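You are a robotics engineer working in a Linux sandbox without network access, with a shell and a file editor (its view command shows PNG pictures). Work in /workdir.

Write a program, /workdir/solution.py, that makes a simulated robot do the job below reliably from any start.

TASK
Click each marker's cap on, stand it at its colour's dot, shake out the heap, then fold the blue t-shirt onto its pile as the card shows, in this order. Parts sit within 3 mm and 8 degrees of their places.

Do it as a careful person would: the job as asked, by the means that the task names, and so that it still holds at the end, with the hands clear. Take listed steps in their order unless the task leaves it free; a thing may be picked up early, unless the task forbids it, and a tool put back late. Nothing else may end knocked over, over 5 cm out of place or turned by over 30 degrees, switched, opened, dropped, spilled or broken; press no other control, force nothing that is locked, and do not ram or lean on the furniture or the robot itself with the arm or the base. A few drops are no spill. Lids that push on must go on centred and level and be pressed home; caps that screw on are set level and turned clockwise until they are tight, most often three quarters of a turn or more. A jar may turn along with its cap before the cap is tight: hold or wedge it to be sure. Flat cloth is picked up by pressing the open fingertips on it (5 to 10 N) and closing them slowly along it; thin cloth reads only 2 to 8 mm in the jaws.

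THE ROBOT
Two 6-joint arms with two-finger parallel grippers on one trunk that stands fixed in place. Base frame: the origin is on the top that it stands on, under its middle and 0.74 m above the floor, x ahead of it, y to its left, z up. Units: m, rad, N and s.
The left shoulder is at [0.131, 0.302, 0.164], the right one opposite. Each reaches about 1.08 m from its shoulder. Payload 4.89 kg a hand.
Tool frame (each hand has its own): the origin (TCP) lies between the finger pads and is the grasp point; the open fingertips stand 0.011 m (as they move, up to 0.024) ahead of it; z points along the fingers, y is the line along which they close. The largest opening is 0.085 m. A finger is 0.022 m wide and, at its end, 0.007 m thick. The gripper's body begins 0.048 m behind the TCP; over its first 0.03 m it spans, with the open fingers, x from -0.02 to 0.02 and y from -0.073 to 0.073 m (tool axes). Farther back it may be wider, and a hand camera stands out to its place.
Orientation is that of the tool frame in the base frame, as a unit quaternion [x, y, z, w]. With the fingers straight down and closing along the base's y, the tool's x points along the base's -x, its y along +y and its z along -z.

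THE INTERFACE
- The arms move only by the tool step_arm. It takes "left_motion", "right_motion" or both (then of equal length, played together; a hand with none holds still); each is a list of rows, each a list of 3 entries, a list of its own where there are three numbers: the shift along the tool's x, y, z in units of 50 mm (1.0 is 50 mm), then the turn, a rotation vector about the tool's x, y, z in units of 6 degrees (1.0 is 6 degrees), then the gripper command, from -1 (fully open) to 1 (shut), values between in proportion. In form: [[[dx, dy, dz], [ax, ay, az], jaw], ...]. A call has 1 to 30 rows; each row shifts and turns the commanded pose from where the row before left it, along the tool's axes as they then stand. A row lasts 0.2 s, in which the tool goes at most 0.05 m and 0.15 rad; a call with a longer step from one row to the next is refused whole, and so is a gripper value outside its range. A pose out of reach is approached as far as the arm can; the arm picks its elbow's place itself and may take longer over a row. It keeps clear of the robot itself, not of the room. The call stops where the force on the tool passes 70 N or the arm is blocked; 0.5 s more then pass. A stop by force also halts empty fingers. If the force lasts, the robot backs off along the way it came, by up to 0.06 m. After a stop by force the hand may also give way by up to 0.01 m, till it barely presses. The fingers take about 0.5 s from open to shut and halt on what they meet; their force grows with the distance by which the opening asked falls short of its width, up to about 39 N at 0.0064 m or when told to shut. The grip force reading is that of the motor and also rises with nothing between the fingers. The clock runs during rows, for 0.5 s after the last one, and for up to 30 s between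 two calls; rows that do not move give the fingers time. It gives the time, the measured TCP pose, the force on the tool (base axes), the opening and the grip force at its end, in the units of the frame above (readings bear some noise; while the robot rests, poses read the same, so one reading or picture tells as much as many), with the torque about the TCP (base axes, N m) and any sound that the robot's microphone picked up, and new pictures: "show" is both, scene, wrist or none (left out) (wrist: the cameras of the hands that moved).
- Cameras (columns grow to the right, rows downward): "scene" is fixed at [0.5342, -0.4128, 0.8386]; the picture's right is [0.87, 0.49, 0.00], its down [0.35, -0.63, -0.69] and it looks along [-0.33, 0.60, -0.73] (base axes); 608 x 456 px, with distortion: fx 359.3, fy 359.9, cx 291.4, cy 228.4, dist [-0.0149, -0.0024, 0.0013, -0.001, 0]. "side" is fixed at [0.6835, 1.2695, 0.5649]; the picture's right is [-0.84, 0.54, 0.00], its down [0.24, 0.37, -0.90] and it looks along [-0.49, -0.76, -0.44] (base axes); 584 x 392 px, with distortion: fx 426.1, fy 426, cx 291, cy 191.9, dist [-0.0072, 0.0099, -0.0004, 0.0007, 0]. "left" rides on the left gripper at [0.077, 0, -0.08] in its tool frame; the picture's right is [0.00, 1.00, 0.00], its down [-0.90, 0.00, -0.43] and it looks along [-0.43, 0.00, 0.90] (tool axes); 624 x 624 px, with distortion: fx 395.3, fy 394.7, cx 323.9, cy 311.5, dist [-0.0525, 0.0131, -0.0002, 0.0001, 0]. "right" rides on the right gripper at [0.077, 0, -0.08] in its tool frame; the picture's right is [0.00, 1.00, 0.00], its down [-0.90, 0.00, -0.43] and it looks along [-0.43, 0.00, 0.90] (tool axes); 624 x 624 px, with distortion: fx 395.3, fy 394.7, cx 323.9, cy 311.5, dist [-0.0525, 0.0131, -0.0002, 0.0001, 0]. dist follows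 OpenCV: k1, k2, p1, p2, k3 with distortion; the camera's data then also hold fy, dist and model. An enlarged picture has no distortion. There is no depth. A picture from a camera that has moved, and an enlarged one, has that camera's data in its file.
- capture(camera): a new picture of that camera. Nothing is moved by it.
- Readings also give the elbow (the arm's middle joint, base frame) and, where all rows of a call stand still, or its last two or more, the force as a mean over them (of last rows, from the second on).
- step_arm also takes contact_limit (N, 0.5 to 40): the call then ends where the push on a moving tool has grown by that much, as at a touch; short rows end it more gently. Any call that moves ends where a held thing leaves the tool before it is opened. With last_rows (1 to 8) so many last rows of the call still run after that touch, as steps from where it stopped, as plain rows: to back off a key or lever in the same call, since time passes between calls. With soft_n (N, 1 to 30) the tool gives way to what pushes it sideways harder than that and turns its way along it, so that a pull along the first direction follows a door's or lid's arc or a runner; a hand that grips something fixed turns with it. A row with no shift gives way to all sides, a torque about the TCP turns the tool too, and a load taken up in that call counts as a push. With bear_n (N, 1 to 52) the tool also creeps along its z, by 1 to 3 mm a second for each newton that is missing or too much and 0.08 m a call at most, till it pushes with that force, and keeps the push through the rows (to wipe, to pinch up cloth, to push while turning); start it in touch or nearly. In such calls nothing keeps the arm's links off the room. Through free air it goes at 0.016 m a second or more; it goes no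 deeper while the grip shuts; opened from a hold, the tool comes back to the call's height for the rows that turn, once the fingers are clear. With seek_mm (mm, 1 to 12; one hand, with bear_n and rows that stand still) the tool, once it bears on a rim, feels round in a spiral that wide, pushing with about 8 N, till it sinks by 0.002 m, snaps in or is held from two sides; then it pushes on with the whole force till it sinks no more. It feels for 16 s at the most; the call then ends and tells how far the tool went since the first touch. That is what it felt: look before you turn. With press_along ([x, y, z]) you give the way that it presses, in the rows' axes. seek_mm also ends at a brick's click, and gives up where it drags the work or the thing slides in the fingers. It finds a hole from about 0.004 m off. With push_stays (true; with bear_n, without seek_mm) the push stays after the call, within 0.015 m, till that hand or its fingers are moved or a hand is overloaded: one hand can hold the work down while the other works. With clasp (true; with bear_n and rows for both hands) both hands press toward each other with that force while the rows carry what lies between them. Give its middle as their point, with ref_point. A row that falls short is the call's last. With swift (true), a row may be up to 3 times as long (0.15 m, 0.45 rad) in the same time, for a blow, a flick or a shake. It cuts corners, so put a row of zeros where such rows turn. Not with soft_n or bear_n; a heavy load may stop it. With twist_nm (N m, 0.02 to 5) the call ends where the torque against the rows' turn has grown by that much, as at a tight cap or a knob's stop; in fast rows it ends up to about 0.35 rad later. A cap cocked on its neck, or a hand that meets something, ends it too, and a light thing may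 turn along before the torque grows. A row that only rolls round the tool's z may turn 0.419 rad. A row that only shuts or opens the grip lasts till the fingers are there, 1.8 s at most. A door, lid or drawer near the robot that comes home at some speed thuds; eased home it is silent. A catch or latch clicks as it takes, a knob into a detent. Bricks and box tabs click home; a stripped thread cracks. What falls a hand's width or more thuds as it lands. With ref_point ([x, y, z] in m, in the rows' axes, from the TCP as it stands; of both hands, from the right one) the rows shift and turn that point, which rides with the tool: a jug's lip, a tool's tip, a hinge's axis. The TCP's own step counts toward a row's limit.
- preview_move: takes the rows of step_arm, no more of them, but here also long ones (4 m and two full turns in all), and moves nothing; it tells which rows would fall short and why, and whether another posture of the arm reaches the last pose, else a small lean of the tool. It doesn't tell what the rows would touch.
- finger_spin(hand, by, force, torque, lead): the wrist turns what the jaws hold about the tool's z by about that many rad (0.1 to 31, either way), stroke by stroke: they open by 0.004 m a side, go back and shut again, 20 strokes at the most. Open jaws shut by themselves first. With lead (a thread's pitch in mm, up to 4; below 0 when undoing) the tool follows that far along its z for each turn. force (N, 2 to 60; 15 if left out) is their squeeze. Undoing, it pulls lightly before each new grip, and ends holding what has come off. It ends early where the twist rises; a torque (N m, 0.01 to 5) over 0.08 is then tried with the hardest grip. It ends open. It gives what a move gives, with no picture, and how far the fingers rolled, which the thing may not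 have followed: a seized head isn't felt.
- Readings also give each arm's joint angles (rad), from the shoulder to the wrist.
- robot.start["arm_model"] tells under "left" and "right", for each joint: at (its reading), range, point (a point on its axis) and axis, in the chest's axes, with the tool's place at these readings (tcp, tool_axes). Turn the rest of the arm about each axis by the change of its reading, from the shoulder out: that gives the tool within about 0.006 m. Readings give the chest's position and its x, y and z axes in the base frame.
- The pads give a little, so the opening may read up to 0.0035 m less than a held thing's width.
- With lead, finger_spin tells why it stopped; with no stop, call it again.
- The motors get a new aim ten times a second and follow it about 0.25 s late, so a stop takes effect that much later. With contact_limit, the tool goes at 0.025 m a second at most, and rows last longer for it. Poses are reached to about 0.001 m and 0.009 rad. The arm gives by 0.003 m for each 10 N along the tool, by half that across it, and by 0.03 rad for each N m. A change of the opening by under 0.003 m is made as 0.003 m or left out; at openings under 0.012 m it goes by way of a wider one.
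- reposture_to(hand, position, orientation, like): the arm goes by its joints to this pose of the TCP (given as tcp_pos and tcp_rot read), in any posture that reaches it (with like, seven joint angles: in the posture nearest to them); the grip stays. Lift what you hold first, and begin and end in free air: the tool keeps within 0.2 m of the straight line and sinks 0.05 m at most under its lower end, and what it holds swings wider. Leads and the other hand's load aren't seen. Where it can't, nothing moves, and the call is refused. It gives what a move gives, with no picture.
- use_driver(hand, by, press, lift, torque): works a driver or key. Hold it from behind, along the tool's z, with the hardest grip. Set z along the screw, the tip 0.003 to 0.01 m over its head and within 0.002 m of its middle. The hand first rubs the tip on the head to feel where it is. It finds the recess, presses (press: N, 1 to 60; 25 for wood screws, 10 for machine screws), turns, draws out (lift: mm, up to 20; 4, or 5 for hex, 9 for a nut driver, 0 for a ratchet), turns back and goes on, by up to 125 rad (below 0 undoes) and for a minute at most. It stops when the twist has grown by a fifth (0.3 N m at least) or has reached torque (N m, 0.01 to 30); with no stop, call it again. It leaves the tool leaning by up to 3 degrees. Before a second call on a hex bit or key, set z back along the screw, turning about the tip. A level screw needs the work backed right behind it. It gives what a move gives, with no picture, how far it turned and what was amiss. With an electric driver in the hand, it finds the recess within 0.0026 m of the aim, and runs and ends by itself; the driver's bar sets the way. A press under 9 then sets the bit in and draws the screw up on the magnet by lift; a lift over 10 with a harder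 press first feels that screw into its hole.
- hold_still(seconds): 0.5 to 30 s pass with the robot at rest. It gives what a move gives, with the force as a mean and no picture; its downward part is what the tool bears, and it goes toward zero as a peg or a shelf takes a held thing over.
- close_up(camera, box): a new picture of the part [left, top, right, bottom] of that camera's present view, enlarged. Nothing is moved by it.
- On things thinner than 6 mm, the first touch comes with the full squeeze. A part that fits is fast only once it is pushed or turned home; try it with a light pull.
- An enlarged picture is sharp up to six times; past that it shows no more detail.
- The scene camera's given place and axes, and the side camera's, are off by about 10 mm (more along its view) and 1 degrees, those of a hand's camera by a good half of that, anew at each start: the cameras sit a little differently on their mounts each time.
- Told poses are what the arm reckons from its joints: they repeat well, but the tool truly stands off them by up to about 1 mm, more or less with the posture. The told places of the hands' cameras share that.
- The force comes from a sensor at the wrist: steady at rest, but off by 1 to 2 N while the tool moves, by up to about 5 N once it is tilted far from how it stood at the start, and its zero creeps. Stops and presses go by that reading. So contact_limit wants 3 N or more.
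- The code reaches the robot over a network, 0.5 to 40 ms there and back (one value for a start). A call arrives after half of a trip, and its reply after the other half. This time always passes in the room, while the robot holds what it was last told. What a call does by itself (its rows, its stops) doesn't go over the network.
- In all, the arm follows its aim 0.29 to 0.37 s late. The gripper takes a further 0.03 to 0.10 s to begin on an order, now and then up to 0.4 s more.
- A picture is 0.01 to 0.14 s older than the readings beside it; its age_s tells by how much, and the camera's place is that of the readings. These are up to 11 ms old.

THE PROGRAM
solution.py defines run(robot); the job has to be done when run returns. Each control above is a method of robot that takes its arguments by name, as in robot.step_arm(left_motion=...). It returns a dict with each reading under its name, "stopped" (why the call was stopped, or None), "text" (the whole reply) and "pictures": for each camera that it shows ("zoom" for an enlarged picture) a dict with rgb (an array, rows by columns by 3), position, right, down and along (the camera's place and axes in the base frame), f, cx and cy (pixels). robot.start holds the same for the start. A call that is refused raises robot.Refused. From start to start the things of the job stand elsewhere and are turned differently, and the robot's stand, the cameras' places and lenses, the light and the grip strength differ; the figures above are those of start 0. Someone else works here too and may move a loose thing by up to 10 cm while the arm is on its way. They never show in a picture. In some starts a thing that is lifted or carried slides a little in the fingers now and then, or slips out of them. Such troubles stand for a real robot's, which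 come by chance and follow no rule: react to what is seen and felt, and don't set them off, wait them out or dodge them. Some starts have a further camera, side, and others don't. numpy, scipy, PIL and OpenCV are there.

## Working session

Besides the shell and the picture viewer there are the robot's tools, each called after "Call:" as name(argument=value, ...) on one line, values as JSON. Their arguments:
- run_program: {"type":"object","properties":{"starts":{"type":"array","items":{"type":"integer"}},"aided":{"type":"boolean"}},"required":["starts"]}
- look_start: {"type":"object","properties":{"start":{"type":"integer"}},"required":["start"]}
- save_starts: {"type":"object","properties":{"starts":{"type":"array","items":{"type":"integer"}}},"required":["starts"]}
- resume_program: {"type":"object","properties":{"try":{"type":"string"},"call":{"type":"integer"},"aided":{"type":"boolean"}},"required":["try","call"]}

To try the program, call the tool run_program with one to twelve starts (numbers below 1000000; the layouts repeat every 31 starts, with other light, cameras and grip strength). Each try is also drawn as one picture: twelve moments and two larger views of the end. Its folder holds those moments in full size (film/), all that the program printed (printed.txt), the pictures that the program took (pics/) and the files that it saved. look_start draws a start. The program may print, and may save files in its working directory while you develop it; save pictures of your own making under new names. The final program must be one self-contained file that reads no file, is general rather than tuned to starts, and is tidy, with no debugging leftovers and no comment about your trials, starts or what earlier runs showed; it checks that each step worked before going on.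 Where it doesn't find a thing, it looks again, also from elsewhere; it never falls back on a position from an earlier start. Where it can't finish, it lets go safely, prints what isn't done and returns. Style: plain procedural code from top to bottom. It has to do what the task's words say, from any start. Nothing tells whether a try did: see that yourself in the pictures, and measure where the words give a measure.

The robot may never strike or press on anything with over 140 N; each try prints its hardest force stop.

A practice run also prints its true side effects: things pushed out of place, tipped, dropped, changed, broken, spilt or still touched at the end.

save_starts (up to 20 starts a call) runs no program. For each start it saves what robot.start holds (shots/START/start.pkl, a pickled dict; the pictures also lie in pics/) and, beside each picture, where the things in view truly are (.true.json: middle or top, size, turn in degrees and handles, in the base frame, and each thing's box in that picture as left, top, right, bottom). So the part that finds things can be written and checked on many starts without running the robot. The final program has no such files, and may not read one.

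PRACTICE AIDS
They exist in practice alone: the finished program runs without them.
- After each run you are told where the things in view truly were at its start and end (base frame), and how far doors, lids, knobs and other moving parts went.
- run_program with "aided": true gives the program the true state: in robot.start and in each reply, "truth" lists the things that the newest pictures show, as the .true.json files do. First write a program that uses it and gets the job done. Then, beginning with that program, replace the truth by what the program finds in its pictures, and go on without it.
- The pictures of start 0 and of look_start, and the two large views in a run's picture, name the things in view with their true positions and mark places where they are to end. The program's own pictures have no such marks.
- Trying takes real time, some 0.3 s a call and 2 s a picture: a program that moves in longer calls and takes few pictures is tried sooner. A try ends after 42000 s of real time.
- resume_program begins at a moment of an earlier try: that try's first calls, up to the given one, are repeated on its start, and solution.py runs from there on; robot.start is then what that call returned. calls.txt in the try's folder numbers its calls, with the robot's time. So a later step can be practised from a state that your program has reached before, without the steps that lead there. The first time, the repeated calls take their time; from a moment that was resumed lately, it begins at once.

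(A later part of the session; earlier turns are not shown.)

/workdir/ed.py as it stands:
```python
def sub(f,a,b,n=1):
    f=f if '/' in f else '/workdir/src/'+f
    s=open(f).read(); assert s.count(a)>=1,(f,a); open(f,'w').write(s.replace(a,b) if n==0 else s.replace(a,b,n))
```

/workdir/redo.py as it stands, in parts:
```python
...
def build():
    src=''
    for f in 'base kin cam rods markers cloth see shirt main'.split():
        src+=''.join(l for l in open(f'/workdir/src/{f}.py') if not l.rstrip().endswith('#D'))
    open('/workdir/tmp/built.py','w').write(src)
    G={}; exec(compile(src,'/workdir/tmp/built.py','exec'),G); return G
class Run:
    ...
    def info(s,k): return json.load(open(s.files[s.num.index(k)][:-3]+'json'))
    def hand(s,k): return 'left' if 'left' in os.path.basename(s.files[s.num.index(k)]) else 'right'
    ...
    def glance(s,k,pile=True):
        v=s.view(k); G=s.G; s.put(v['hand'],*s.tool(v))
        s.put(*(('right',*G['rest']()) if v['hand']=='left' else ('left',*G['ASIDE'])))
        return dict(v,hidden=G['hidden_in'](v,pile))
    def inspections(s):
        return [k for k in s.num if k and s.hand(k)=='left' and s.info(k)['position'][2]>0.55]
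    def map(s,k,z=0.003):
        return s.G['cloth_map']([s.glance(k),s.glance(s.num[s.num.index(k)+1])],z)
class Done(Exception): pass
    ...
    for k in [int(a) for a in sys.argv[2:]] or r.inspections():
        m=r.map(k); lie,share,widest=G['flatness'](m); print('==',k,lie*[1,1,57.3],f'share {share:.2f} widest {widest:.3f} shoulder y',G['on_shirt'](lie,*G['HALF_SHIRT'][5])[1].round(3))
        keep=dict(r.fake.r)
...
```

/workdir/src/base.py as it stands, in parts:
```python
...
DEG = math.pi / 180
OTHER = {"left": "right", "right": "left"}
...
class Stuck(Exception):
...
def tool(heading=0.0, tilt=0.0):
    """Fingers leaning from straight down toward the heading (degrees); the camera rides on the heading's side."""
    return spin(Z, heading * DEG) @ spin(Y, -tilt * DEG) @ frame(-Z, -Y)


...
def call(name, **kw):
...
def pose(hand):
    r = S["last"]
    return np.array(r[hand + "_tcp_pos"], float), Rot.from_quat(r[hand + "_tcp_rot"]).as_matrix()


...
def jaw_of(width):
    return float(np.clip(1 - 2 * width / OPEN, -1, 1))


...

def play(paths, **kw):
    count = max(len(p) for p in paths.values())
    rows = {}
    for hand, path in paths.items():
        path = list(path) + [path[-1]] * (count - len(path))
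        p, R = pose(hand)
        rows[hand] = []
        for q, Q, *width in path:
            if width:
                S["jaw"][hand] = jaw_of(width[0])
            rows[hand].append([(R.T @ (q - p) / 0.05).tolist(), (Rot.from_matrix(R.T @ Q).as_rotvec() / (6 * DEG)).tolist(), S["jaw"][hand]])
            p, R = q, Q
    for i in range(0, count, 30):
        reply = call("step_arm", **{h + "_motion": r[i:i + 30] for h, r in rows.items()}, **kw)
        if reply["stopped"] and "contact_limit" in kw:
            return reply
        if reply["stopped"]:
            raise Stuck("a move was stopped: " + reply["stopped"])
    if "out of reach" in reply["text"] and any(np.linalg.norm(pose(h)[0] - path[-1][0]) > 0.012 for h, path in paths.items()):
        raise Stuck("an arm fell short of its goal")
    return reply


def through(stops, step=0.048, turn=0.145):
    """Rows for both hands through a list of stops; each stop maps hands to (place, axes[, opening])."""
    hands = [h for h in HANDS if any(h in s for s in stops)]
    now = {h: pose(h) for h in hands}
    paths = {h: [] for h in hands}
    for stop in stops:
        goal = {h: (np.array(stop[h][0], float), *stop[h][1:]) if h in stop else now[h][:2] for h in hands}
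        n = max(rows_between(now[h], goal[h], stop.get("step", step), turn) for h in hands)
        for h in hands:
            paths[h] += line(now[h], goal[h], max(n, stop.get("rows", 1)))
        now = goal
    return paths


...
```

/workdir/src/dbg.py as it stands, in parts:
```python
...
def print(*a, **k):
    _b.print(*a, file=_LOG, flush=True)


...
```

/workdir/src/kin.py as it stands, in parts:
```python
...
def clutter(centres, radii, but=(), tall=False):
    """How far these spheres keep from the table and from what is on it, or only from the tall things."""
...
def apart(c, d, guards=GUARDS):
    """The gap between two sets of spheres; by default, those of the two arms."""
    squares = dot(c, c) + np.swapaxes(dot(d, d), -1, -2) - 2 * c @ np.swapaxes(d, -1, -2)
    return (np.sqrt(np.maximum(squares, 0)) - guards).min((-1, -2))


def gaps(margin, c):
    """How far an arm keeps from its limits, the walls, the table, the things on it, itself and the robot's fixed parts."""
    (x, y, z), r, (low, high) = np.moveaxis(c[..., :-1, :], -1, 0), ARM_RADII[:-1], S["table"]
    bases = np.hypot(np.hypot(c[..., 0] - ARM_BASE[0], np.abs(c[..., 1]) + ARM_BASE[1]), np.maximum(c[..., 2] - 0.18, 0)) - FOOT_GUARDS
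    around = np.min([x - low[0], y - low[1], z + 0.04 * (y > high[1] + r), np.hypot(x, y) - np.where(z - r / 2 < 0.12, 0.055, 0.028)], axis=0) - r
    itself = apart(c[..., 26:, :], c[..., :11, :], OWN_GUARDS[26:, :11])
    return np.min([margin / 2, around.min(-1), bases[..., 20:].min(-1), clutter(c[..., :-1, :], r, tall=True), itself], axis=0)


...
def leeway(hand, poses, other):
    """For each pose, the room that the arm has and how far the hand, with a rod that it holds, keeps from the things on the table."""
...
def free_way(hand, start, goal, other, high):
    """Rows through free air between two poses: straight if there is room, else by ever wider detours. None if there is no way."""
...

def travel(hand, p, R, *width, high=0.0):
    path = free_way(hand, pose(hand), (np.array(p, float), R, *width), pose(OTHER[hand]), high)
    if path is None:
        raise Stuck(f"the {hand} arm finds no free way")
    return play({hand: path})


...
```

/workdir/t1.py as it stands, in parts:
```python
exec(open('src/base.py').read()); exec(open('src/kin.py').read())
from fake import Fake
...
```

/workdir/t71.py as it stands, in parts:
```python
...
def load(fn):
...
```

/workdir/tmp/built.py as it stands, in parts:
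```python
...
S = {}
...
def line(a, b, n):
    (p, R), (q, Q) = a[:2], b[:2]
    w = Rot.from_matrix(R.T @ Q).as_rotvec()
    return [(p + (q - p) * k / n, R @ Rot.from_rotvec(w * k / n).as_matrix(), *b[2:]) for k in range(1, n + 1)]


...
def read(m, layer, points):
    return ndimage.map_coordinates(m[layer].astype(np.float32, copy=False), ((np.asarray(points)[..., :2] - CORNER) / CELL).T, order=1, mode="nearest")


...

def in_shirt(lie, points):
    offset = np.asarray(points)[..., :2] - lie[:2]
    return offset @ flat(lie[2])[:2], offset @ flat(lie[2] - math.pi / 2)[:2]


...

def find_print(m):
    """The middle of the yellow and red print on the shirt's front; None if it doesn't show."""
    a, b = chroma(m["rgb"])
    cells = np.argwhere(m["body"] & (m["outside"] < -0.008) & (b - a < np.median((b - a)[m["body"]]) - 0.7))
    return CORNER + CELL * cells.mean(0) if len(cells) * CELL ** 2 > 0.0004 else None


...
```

View /workdir/tmp/a.png

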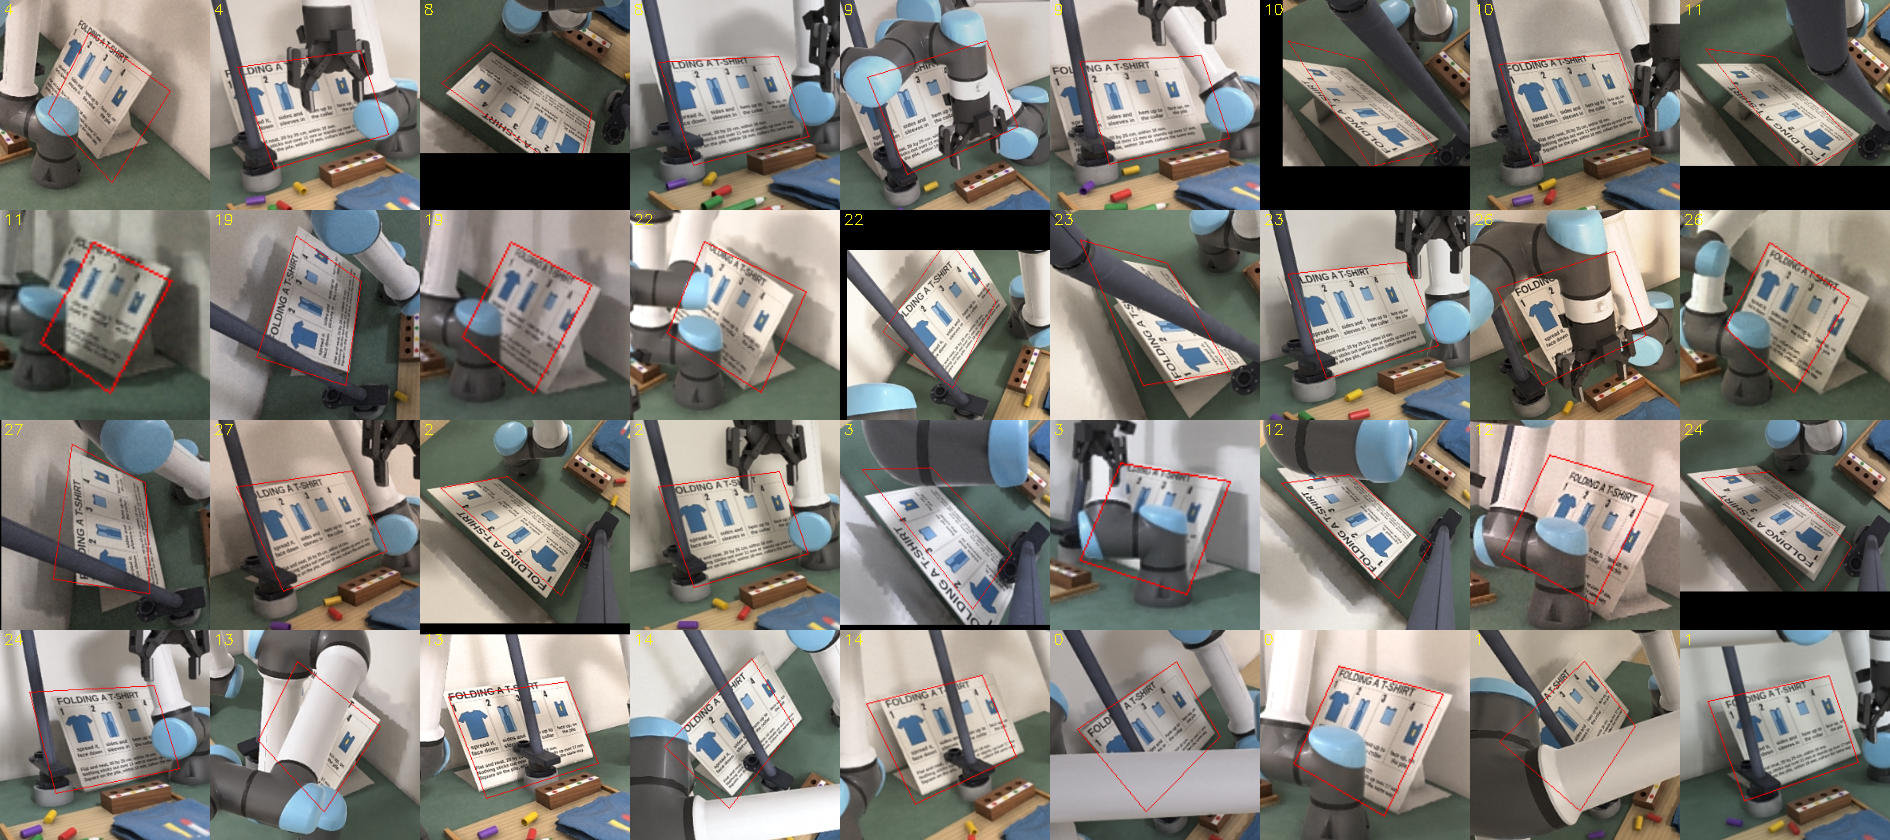

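```bash
cd /workdir && python - <<'EOF'
import json,cv2,numpy as np
np.set_printoptions(precision=3,suppress=True)
d=json.load(open('runs/084_start270/pics/000_scene.json'))
def lv(px,z):
    px=((px[0]-53)*608/533,(px[1]-600)*608/533)
    K=np.array([[d['f'],0,d['cx']],[0,d['fy'],d['cy']],[0,0,1]]); u=cv2.undistortPoints(np.array([[px]],float),K,np.array(d['dist'])).ravel()
    w=u[0]*np.array(d['right'])+u[1]*np.array(d['down'])+d['along']; p=np.array(d['position']); return p+w*(z-p[2])/w[2]
print(lv((146,772),0.275),lv((207,775),0.0),lv((304,922),0),lv((236,977),0.275), lv((401,918),0.02))
EOF
cat > ends.py <<'EOF'
import sys,os,cv2,numpy as np
from redo import *
np.set_printoptions(precision=3,suppress=True,linewidth=200)
G=build(); ims=[]; W=int(os.environ.get('W',380))
for dr in sorted(sum([glob.glob('runs/'+a+'*') for a in sys.argv[1:]],[])):
    r=Run(dr[5:],G); S=G['S']; sh=S['shift']
    tops=[k for k in r.num if k and r.hand(k)=='right' and np.linalg.norm(np.array(r.info(k)['position'])-sh-[0.37,0.05,0.45])<0.11 and abs(r.info(k)['position'][2]-0.447)<0.01]
    if len(tops)<3: print(dr,'no end view'); continue
    m0=G['cloth_map']([r.glance(tops[-2],False)],0.047,(-np.inf,G['boxes']()[0,1,1]+0.03))
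    (x,y),size,angle=cv2.minAreaRect((m0['points']*1000).astype(np.float32)); pile=np.array([x/1000,y/1000,(135+(angle+45)%90)*np.pi/180])
    v=r.glance(tops[-1],False); m=G['cloth_map']([v],0.062,(-np.inf,G['boxes']()[0,1,1]+0.03)); u,w=G['in_shirt'](pile,m['points'])
    after=[k for k in r.num if k>tops[-1] and 0.37<r.info(k)['position'][2]<0.40][-3:]
    grid=G['on_shirt'](pile,*np.mgrid[0.16:-0.16:-0.001,-0.16:0.16:0.001])
    im=cv2.resize(G['warp'](v,grid+[0,0,0.062])[:,:,::-1],(W,W)); im=cv2.convertScaleAbs(im,alpha=150/np.median(im[W//3:-W//3,W//3:-W//3,0]))
    k=W/320; cv2.rectangle(im,(int((160-107.5)*k),int((160-122)*k)),(int((160+107.5)*k),int((160+122)*k)),(0,255,255),1); cv2.line(im,(W//2,0),(W//2,40),(0,255,255),1)
    cv2.putText(im,dr[5:],(3,14),0,0.5,(0,255,255),1); ims.append(im)
    txt=''
    if len(after)==3:
        H=G['relief']([r.glance(k,False) for k in after],grid); c=H[60:260,80:240]; txt=f'level {np.median(c):.3f} max {c.max():.3f} all max {H[35:290,55:265].max():.3f}'
        if os.environ.get('H'): ims.append(cv2.resize(cv2.applyColorMap(np.clip((H-0.04)/0.055*255,0,255).astype(np.uint8),cv2.COLORMAP_TURBO),(W,W)))
    pr=G['find_print'](m)
    print(dr[5:],np.array([u.min(),u.max(),w.min(),w.max()]),pr is not None and np.subtract(G['in_shirt'](pile,pr),G['in_shirt'](pile,G['find_print'](m0))),txt)
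n=int(os.environ.get('N',4)); ims+=[np.zeros_like(ims[0])]*(-len(ims)%n)
cv2.imwrite('tmp/a.png',np.vstack([np.hstack(ims[i:i+n]) for i in range(0,len(ims),n)]))
EOF
H=1 N=6 W=320 python ends.py 084
```

```text
[-0.173  0.533  0.275] [-0.054  0.617  0.   ] [-0.131  0.048  0.   ] [-0.271  0.066  0.275] [ 0.067 -0.129  0.02 ]
084_start248 [-0.115  0.125 -0.109  0.106] [0.013 0.009] level 0.077 max 0.088 all max 0.114
084_start251 [-0.115  0.134 -0.102  0.107] [ 0.021 -0.008] level 0.076 max 0.088 all max 0.120
084_start252 [-0.115  0.127 -0.105  0.102] [0.011 0.011] level 0.078 max 0.089 all max 0.124
084_start254 [-0.113  0.134 -0.102  0.099] [ 0.023 -0.   ] level 0.078 max 0.088 all max 0.114
084_start256 [-0.115  0.127 -0.112  0.101] [0.014 0.007] level 0.075 max 0.086 all max 0.121
084_start258 [-0.107  0.136 -0.108  0.103] [ 0.028 -0.003] level 0.071 max 0.079 all max 0.110
084_start259 [-0.112  0.134 -0.111  0.101] [ 0.022 -0.005] level 0.073 max 0.086 all max 0.124
084_start260 [-0.113  0.133 -0.107  0.098] [ 0.015 -0.003] level 0.072 max 0.080 all max 0.115
runs/084_start262 no end view
084_start264 [-0.107  0.135 -0.102  0.1  ] [ 0.024 -0.005] level 0.077 max 0.088 all max 0.115
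084_start270 [-0.109  0.141 -0.106  0.098] [ 0.026 -0.003] level 0.076 max 0.088 all max 0.110
runs/084_start273 no end view
```

View /workdir/tmp/a.png

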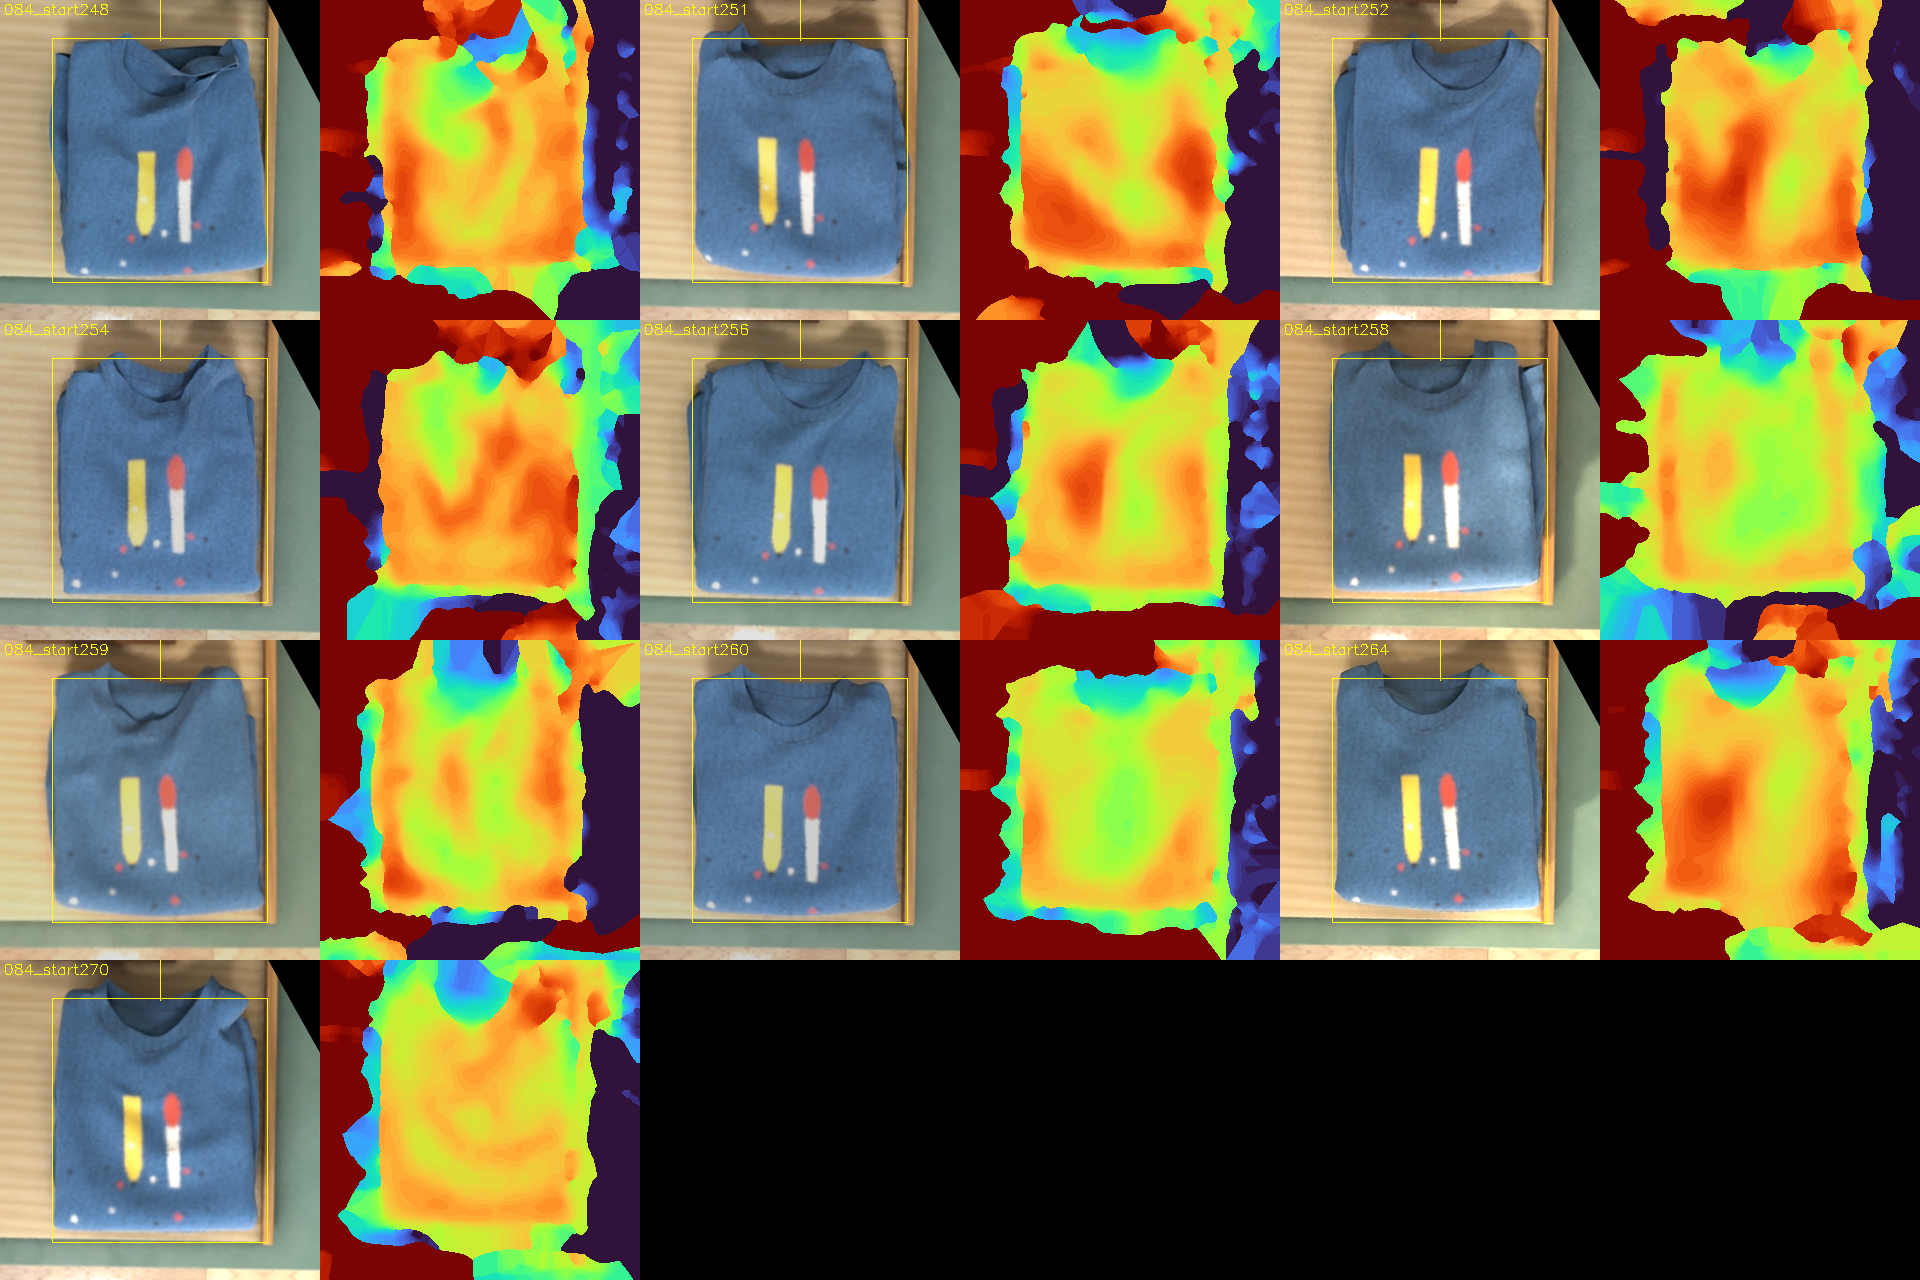

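```bash
cd /workdir && for s in 248 252 258; do K=0.8 N=6 python maps.py 084_start$s; cp tmp/a.png tmp/m$s.png; done; python -c "
import cv2,numpy as np
cv2.imwrite('tmp/a.png',np.vstack([cv2.imread(f'tmp/m{s}.png') for s in (248,252,258)]))"
```

```text
(no output)
```

View /workdir/tmp/a.png

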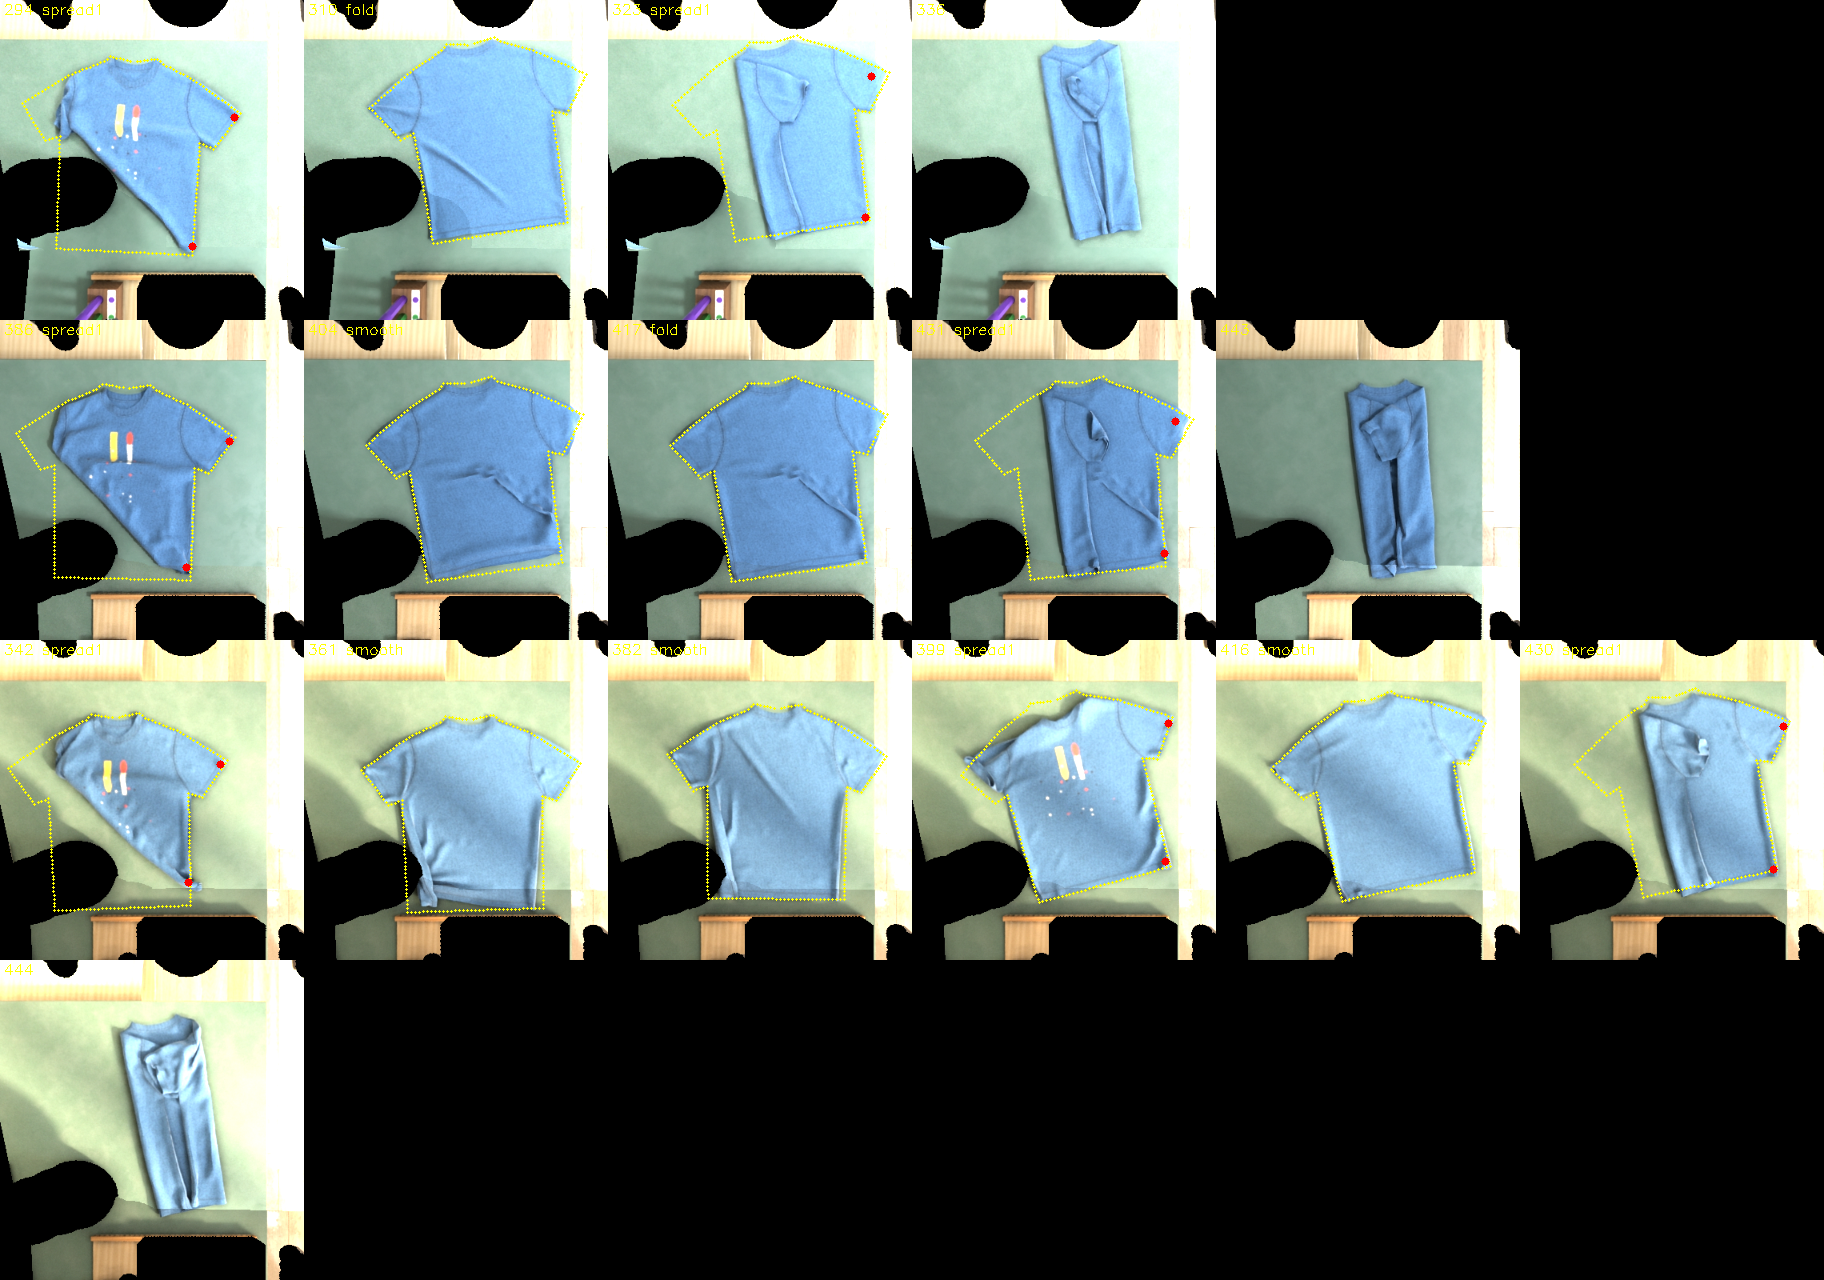

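```bash
cd /workdir && cat > t92.py <<'EOF'
from redo import *
import pickle
np.set_printoptions(precision=3,suppress=True,linewidth=200)
G=build(); S=G['S']; rows=[]
def one(name,m0,m1,m2):
    lie=G['flatness'](m0)[0]; u,w=G['outline']([1,-1])[0].T; cr=G['crease']
    lie1,_=G['refine'](m1,lie,np.c_[u,np.clip(w,0.002-cr(u),1)])
    keep=G['in_reach']; spot=G['cuff_hold'](m1,lie1,1,0.33)[0]
    lie2,_=G['refine'](m2,lie1,np.c_[u,np.clip(w,0.002-cr(u),cr(u)-0.002)])
    neck,miss=G['find_collar'](m2,lie2); nu,nw=G['in_shirt'](lie1,G['on_shirt'](neck,0.476,0))
    W=[G['in_shirt'](lie1,G['edge_at'](m2,G['on_shirt'](lie1,uu,s*0.1),s*G['ways'](lie1)[1],0))[1]*s for s in (-1,1) for uu in (0.03,0.25,0.35,0.43)]
    rows.append([*G['in_shirt'](lie1,spot),nu-0.476,nw,*W]); print(name.ljust(14),(np.array(rows[-1])*1000).round().astype(int),f'{miss:.4f}')
for dr in sorted(glob.glob('runs/079*')+glob.glob('runs/08[13]*')):
    fs=sorted(glob.glob(dr+'/v*.pkl'),key=lambda f:int(re.search(r'/v(\d+)',f)[1]))
    for i,f in enumerate(fs):
        if f.endswith('_strip.pkl') and fs[i-1].endswith('_one.pkl'):
            D=[pickle.load(open(g,'rb')) for g in fs[i-2:i+1]]
            S['shift']=D[0]['shift']; S['table']=np.array([[-0.33,-0.63],[0.52,0.80]])+S['shift'][:2]
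            one(dr[5:],*[G['cloth_map'](d['views'],0.004) for d in D]); break
for dr in sorted(glob.glob('runs/084*')):
    if dr[-3:] in ('262','273'): continue
    r=Run(dr[5:],G); one(dr[5:],*[r.map(k,0.004) for k in r.inspections()[-3:]])
A=np.array(rows)*1000
for lo,hi in [(0,215),(215,230),(230,243),(243,300)]:
    s=(A[:,1]>lo)&(A[:,1]<=hi); print(lo,hi,s.sum(),A[s].mean(0).round(),A[s].std(0).round())
EOF
python t92.py
```

```text
079_start125   [354 210 -13  -3  92  95  98  92  79  96  95  91] 0.0017
079_start126   [328 256 -10   8  90 103 104 102  85  96  95  93] 0.0027
079_start127   [328 257 -12  11  83  94  98  93  77  97  98 100] 0.0015
079_start128   [343 225 -10   2  87  94  92  92  81  96 100 102] 0.0022
079_start133   [337 244  -6  -1  90  96  94  89  83  94  97  95] 0.0021
079_start135   [343 234 -16 -24  84 102 108 109  90  92  86  84] 0.0025
079_start136   [331 253  -9   8  88  95  95  92  85  99 101 106] 0.0017
079_start137   [338 187 -47  -7  80  94  89  86  86  95  90  51] 0.0034
079_start146   [337 243 -11  -4  88  94  99  98  89  98  97  90] 0.0021
079_start153   [356 206 -13   0  81  94  95  96  85  96  97  96] 0.0024
081_start155   [336 241  -9   0  83  95  94  94  93  94  96  93] 0.0019
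081_start157   [335 239 -11  -5  87 101 102  99  79  86  85  85] 0.0012
081_start159   [340 225  -1  -6  84  95  99  98  89  92  98  97] 0.0017
081_start163   [326 259 -13  19  93  98  96  93  65  92  95  94] 0.0020
081_start164   [339 241  -8  -5  94  97  95  89  82  92  96  96] 0.0022
081_start165   [334 248 -10   7  89  96  96  94  79  91  96  93] 0.0017
081_start166   [337 238 -14  -3 104  96  97  96  67  87  95  93] 0.0019
081_start168   [350 214 -22   6  85  95  93  93  81  95 100 102] 0.0025
081_start169   [335 232 -19   4  85  96  95  94  87  97 100 101] 0.0023
081_start174   [336 236 -13   5  81  98  95  95  91  92  95  94] 0.0022
081_start176   [342 227 -22   3  84  98  98  99  93  97  96  92] 0.0022
081_start184   [336 243 -11   2  85  97  90  85  86  96  99  96] 0.0022
083_start218   [336 239 -15   0  83  97  92  87  85  93  94  93] 0.0014
083_start219   [332 250 -13   5  85  98  97  95  92  99 103 101] 0.0021
083_start222   [339 228 -11   0  89  95  95  92  85  97 100  98] 0.0024
083_start224   [339 232  -9   9  86  95  95  89  89  95  98  96] 0.0013
083_start226   [339 237 -20  -8  81  88  91  93  85  97 101 104] 0.0029
083_start230   [337 233 -12  16  84  90  89  92  88  91  98 103] 0.0022
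083_start232   [335 246 -12   4  88  93  90  84  84  97 102  98] 0.0017
083_start236   [343 227   0  -5  85  89  90  92  91  97 100 101] 0.0022
083_start238   [350 211 -16   2  87  91  91  94  85  96  98  97] 0.0022
083_start241   [331 252  -7   8  92  93  94  95  84  97 101 104] 0.0017
083_start244   [339 231 -10   2  88  91  92  94  81  91  96  96] 0.0021
083_start246   [335 246 -13   9  86  96  93  90  83  92  93  90] 0.0016
084_start248   [339 228  -5   1  86  95  95  93  84  96 101 103] 0.0022
084_start251   [332 250 -10   2  89  96  98  99  87  96  99  98] 0.0021
084_start252   [342 226  -7   0  84  91  93  91  78  89  96  99] 0.0022
084_start254   [341 218 -16 -12  76  90 100 102  91  93  91  85] 0.0022
084_start256   [339 241 -11  -6  84  91  92  94  91  91  93  97] 0.0025
084_start258   [340 239 -11  -2  85  93  93  93  82  93  96  98] 0.0021
084_start259   [336 235 -10   5  85  98  96  94  88  96  99 102] 0.0024
084_start260   [332 250  -7   4  90  93  95  97  81  93 100  96] 0.0020
084_start264   [335 241 -11   6  86  97  93  89  80  92  96  92] 0.0016
084_start270   [333 248  -2   8  85  96  95  95  90  95  96  98] 0.0019
0 215 5 [349. 206. -22.  -1.  85.  94.  93.  92.  83.  96.  96.  87.] [ 6. 10. 13.  4.  4.  1.  3.  3.  3.  0.  3. 19.]
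215 230 8 [341. 225.  -9.  -2.  84.  93.  95.  95.  87.  95.  98.  97.] [1. 3. 7. 5. 4. 3. 3. 4. 5. 3. 3. 6.]
230 243 17 [338. 237. -12.  -1.  86.  95.  95.  94.  85.  93.  95.  95.] [2. 4. 3. 8. 5. 4. 4. 5. 6. 3. 4. 5.]
243 300 14 [332. 250. -10.   7.  88.  96.  95.  93.  83.  95.  98.  97.] [3. 5. 3. 5. 3. 3. 3. 5. 6. 2. 3. 4.]
```

```bash
cd /workdir && python - <<'EOF'
import glob,json,os,numpy as np,cv2
ims=[]
for st in (254,258):
    files=sorted(glob.glob(f'runs/084_start{st}/pics/*.json'),key=lambda f:int(os.path.basename(f).split('_')[0]))
    P=[json.load(open(f))['position'] for f in files]
    for i in range(16,len(files)-30):
        if P[i][2]<0.26 and 0.33<P[i+1][2]<0.39 and P[i+1][0]>0.4:
            print(st,[(os.path.basename(f)[:-5],np.round(p,2).tolist()) for f,p in zip(files[i-2:i+3],P[i-2:i+3])])
            for f in files[i-1:i+3]:
                im=cv2.resize(cv2.imread(f[:-4]+'png'),(470,470)); cv2.putText(im,os.path.basename(f)[:-5],(3,14),0,0.5,(0,255,255),1); ims.append(im)
cv2.imwrite('tmp/a.png',np.vstack([np.hstack(ims[i:i+4]) for i in range(0,len(ims),4)]))
EOF
```

```text
254 [('085_right', [0.11, -0.19, 0.21]), ('089_left', [0.39, -0.08, 0.19]), ('118_right', [0.16, -0.2, 0.21]), ('129_right', [0.42, -0.1, 0.38]), ('131_right', [0.12, -0.12, 0.35])]
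```

View /workdir/tmp/a.png

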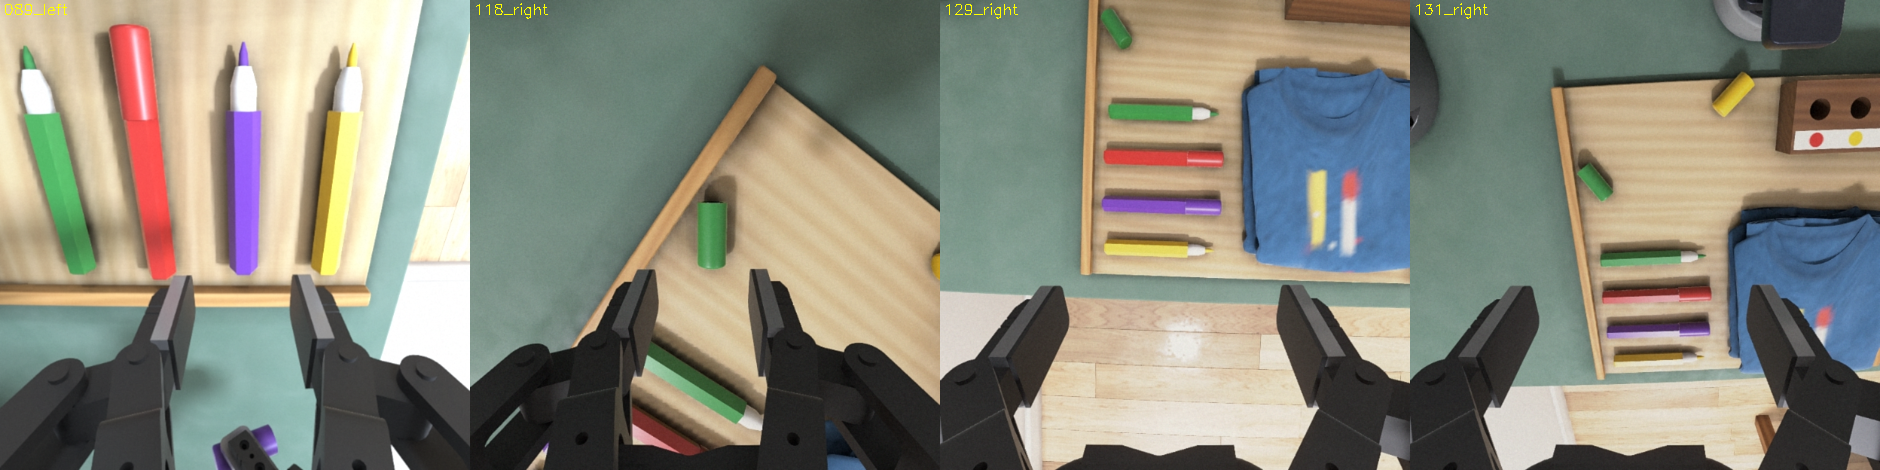

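```bash
cd /workdir && cp src/base.py src/base_v1.py && cp src/kin.py src/kin_v5.py && cp src/markers.py src/markers_v4.py && cp src/shirt.py src/shirt_v11.py && cat > e_.py <<'EOF'
from ed import sub
s=open('src/base.py').read()
old=s[s.index('def play(paths'):s.index('def through(')]
sub('base.py',old,'''def rows_of(hand, path):
    (p, R), rows = pose(hand), []
    for q, Q, *width in path:
        if width:
            S["jaw"][hand] = jaw_of(width[0])
        rows.append([(R.T @ (q - p) / 0.05).tolist(), (Rot.from_matrix(R.T @ Q).as_rotvec() / (6 * DEG)).tolist(), S["jaw"][hand]])
        p, R = q, Q
    return rows


def play(paths, **kw):
    count = max(len(path) for path in paths.values())
    for first in range(0, count, 30):
        parts = {h: (path + path[-1:] * (count - len(path)))[first:first + 30] for h, path in paths.items()}
        reply = call("step_arm", **{h + "_motion": rows_of(h, part) for h, part in parts.items()}, **kw)
        if reply["stopped"] and "contact_limit" in kw:
            return reply
        if reply["stopped"]:
            raise Stuck("a move was stopped: " + reply["stopped"])
        for hand, part in parts.items():
            if f"{hand} hand out of reach" in reply["text"] and np.linalg.norm(pose(hand)[0] - part[-1][0]) > 0.012:
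                edge_away(hand)
                raise Stuck("an arm fell short of its goal")
    return reply


''')
sub('kin.py','''def travel(hand, p, R, *width, high=0.0):
    path = free_way(hand, pose(hand), (np.array(p, float), R, *width), pose(OTHER[hand]), high)
    if path is None:
''','''def edge_away(hand):
    """Eases a hand that is hemmed in a little way toward more room, along a line that the robot allows."""
    p, R = pose(hand)
    if leeway(hand, [(p, R)], None)[0] < 0.02:
        lines = [line((p, R), (p - 0.04 * tool(heading, tilt)[:, 2], R), 8) for tilt in (20, 45, 70, 90) for heading in range(0, 360, 30)]
        for path in sorted(lines, key=lambda path: -leeway(hand, path, None).mean())[:24]:
            motion = {hand + "_motion": rows_of(hand, path)}
            if "fall short" not in call("preview_move", **motion)["text"]:
                return call("step_arm", **motion, contact_limit=6)


def travel(hand, p, R, *width, high=0.0):
    path = free_way(hand, pose(hand), (np.array(p, float), R, *width), pose(OTHER[hand]), high)
    if path is None:
        edge_away(hand)
''')
sub('kin.py','''    """How far an arm keeps from its limits, the walls, the table, the things on it, itself and the robot's fixed parts."""''',
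'''    """How far an arm keeps from its limits, the walls, the table, the things on it, the leaning card, itself and the robot's fixed parts."""''')
sub('kin.py','''    itself = apart(''','''    card = np.hypot(np.maximum(0.89 * x + 0.45 * z + 0.027, z - 0.285).clip(0), (np.abs(y - S["shift"][1] - 0.18) - 0.275).clip(0)) - r
    itself = apart(''')
sub('kin.py','clutter(c[..., :-1, :], r, tall=True), itself]','clutter(c[..., :-1, :], r, tall=True), card[..., 13:].min(-1), itself]')
EOF
python e_.py; grep -h "out of reach" runs/*/log.txt | sed 's/\[\[.*//' | sed 's/[0-9.]\+/N/g' | sort | uniq -c | sort -rn | head -12 | cut -c1-330; cat drym.py | head -70
```

```text
     20    ## step_arm left hand out of reach, approached as far as the arm can: row N (row N: the arm would meet the robot's body; short by N m and N rad) 
     15    ## step_arm right hand out of reach, approached as far as the arm can: row N (row N: the arm would meet the robot's body; short by N m and N rad) 
     11    ## step_arm left hand out of reach, approached as far as the arm can: row N (row N: the arm would meet the other arm; short by N m and N rad) 
      4    ## step_arm right hand out of reach, approached as far as the arm can: row N (row N: the arm would meet the other arm; short by N m and N rad) 
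      3    ## step_arm left hand out of reach, approached as far as the arm can: row N (row N: the arm would meet the other arm; short by N m and N rad) | right hand out of reach, approached as far as the arm can: row N (row N: the arm would meet the other arm; short by N m and N rad) 
      2    ## step_arm right hand out of reach, approached as far as the arm can: row N (row N: the arm would meet the other arm; short by N m and N rad) ['right hand out of reach, approached as far as the arm can', "left joints allow a turn about the tool's z of", "right joints allow a turn about the tool's z of"]
      1 right hand out of reach, approached as far as the arm can: row N (row N: the arm would meet the robot's body; short by N m and N rad)
      1    ## step_arm right hand out of reach, approached as far as the arm can: row N (row N: the arm would meet the other arm; short by N m and N rad) ['right hand out of reach, approached as far as the arm can', "right joints allow a turn about the tool's z of"]
      1    ## step_arm right hand out of reach, approached as far as the arm can: row N (row N: joint N at its end (N is at the shoulder); short by N m and N rad) | stops so far: N, the hardest at N N 
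      1    ## step_arm right hand out of reach, approached as far as the arm can: row N (row N: joint N at its end (N is at the shoulder); short by N m and N rad) 
      1    ## step_arm left hand out of reach, approached as far as the arm can: row N (row N: the arm would meet the robot's body; short by N m and N rad) | stops so far: N 
      1    ## step_arm left hand out of reach, approached as far as the arm can: row N (row N: the arm would meet the other arm; short by N m and N rad) | right hand out of reach, approached as far as the arm can: row N (row N: the arm would meet the other arm; short by N m and N rad) ['left hand out of reach, approached as far 
import sys, os, numpy as np, traceback, time, math
from fake import Fake
np.set_printoptions(precision=3,suppress=True,linewidth=200)
AX={(8,'purple'):(0.03,1,0),(25,'purple'):(-0.844,0.536,0),(21,'purple'):(0.867,-0.499,0),(9,'yellow'):(0,1,0),(5,'purple'):(1,0.1,0),(15,'purple'):(1,0,0),(16,'purple'):(1,-0.1,0),(23,'purple'):(1,0,0),(26,'purple'):(1,0,0)}
def patch(G,f,seed):
    S=G['S']; T={t['name']:t for t in f.start['truth']}; rng=np.random.default_rng(seed)
    sh=np.round((np.array(T["red marker"]["centre"]) - [0.34, -0.121, 0.017]) / 0.05) * 0.05
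    world={}
    for k,c in enumerate(G['COLOURS']):
        world[c,'marker']=dict(colour=c,kind='marker',length=0.1,level=True,miss=0,centre=np.array(T[c+' marker']['centre'])-[0,0.016,0],axis=G['Y'].copy())
        t=T.get(c+' marker cap')
        a=-G['Z'] if t['tilt']==0 else G['unit'](AX[seed%31,c]) if (seed%31,c) in AX else G['flat'](rng.uniform(0,6.28))
        world[c,'cap']=dict(colour=c,kind='cap',length=0.042,miss=0,level=t['tilt'] in (0,90,91),centre=np.array(t['centre']),axis=a)
    def setup():
        S['dots']={c:np.array([0.1475,0.048+0.04*k,0.049])+sh for k,c in enumerate(G['COLOURS'])}
        G['place_room'](G['dots_middle']())
        G['park']('left'); G['park']('right')
    def find(views,colours):
        world.update(S['rods'])
        return {k:r for k,r in world.items() if k[0] in colours and (k[1]=='capped' or (k[0],'capped') not in world)}
    def block(): S['block moved']=G['at'](G['dots_middle']()-[0.1475,0.108,0]-S['shift'],0)
    if os.environ.get('CASE')=='77':
        world.pop(('yellow','marker')); world.pop(('yellow','cap'))
        world['yellow','capped']=dict(colour='yellow',kind='capped',length=0.142,level=True,miss=0,centre=np.array([0.454,-0.12,0.018])+sh,axis=G['Y'].copy())
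        world['purple','marker']['centre']=np.array([0.43,-0.135,0.018])+sh
    if os.environ.get('CASE')=='sandwich':
        for c,x in zip(G['COLOURS'],(0.36,0.38,0.40,0.42)): world[c,'marker']['centre']=np.array([x,-0.137,0.018])+sh
    drag=G['make_room']
    def drag2(rod):
        world.update(S['rods'])
        drag(rod); key,shift=S['drag']
        world[key]=dict(world[key],centre=world[key]['centre']+shift)
    G.update(set_up_cameras=setup,find_rods=find,refit=lambda v,rod: rod,mouth_side=lambda cap: rng.choice([1,-1]),find_block=block,find_dots=lambda v:{},make_room=drag2)
    G['tinted']=lambda rgb,c: np.ones(len(rgb))
    step=f.step_arm
    f.step_arm=lambda **k: dict(step(**k),heard='snap')
if __name__=='__main__':
  for n in sys.argv[1:]:
    os.environ['START']=n
    G={}
    exec(open('solution.py').read(),G)
    f=Fake(int(n)%31,G); patch(G,f,int(n))
    print('!! start',n); t=time.time()
    try: G['run'](f)
    except Exception as e: print('!!',repr(e),[l.split('line')[1] for l in traceback.format_exc().splitlines() if 'File' in l][1:])
    print('!! time',f.r['time'],round(time.time()-t))
```

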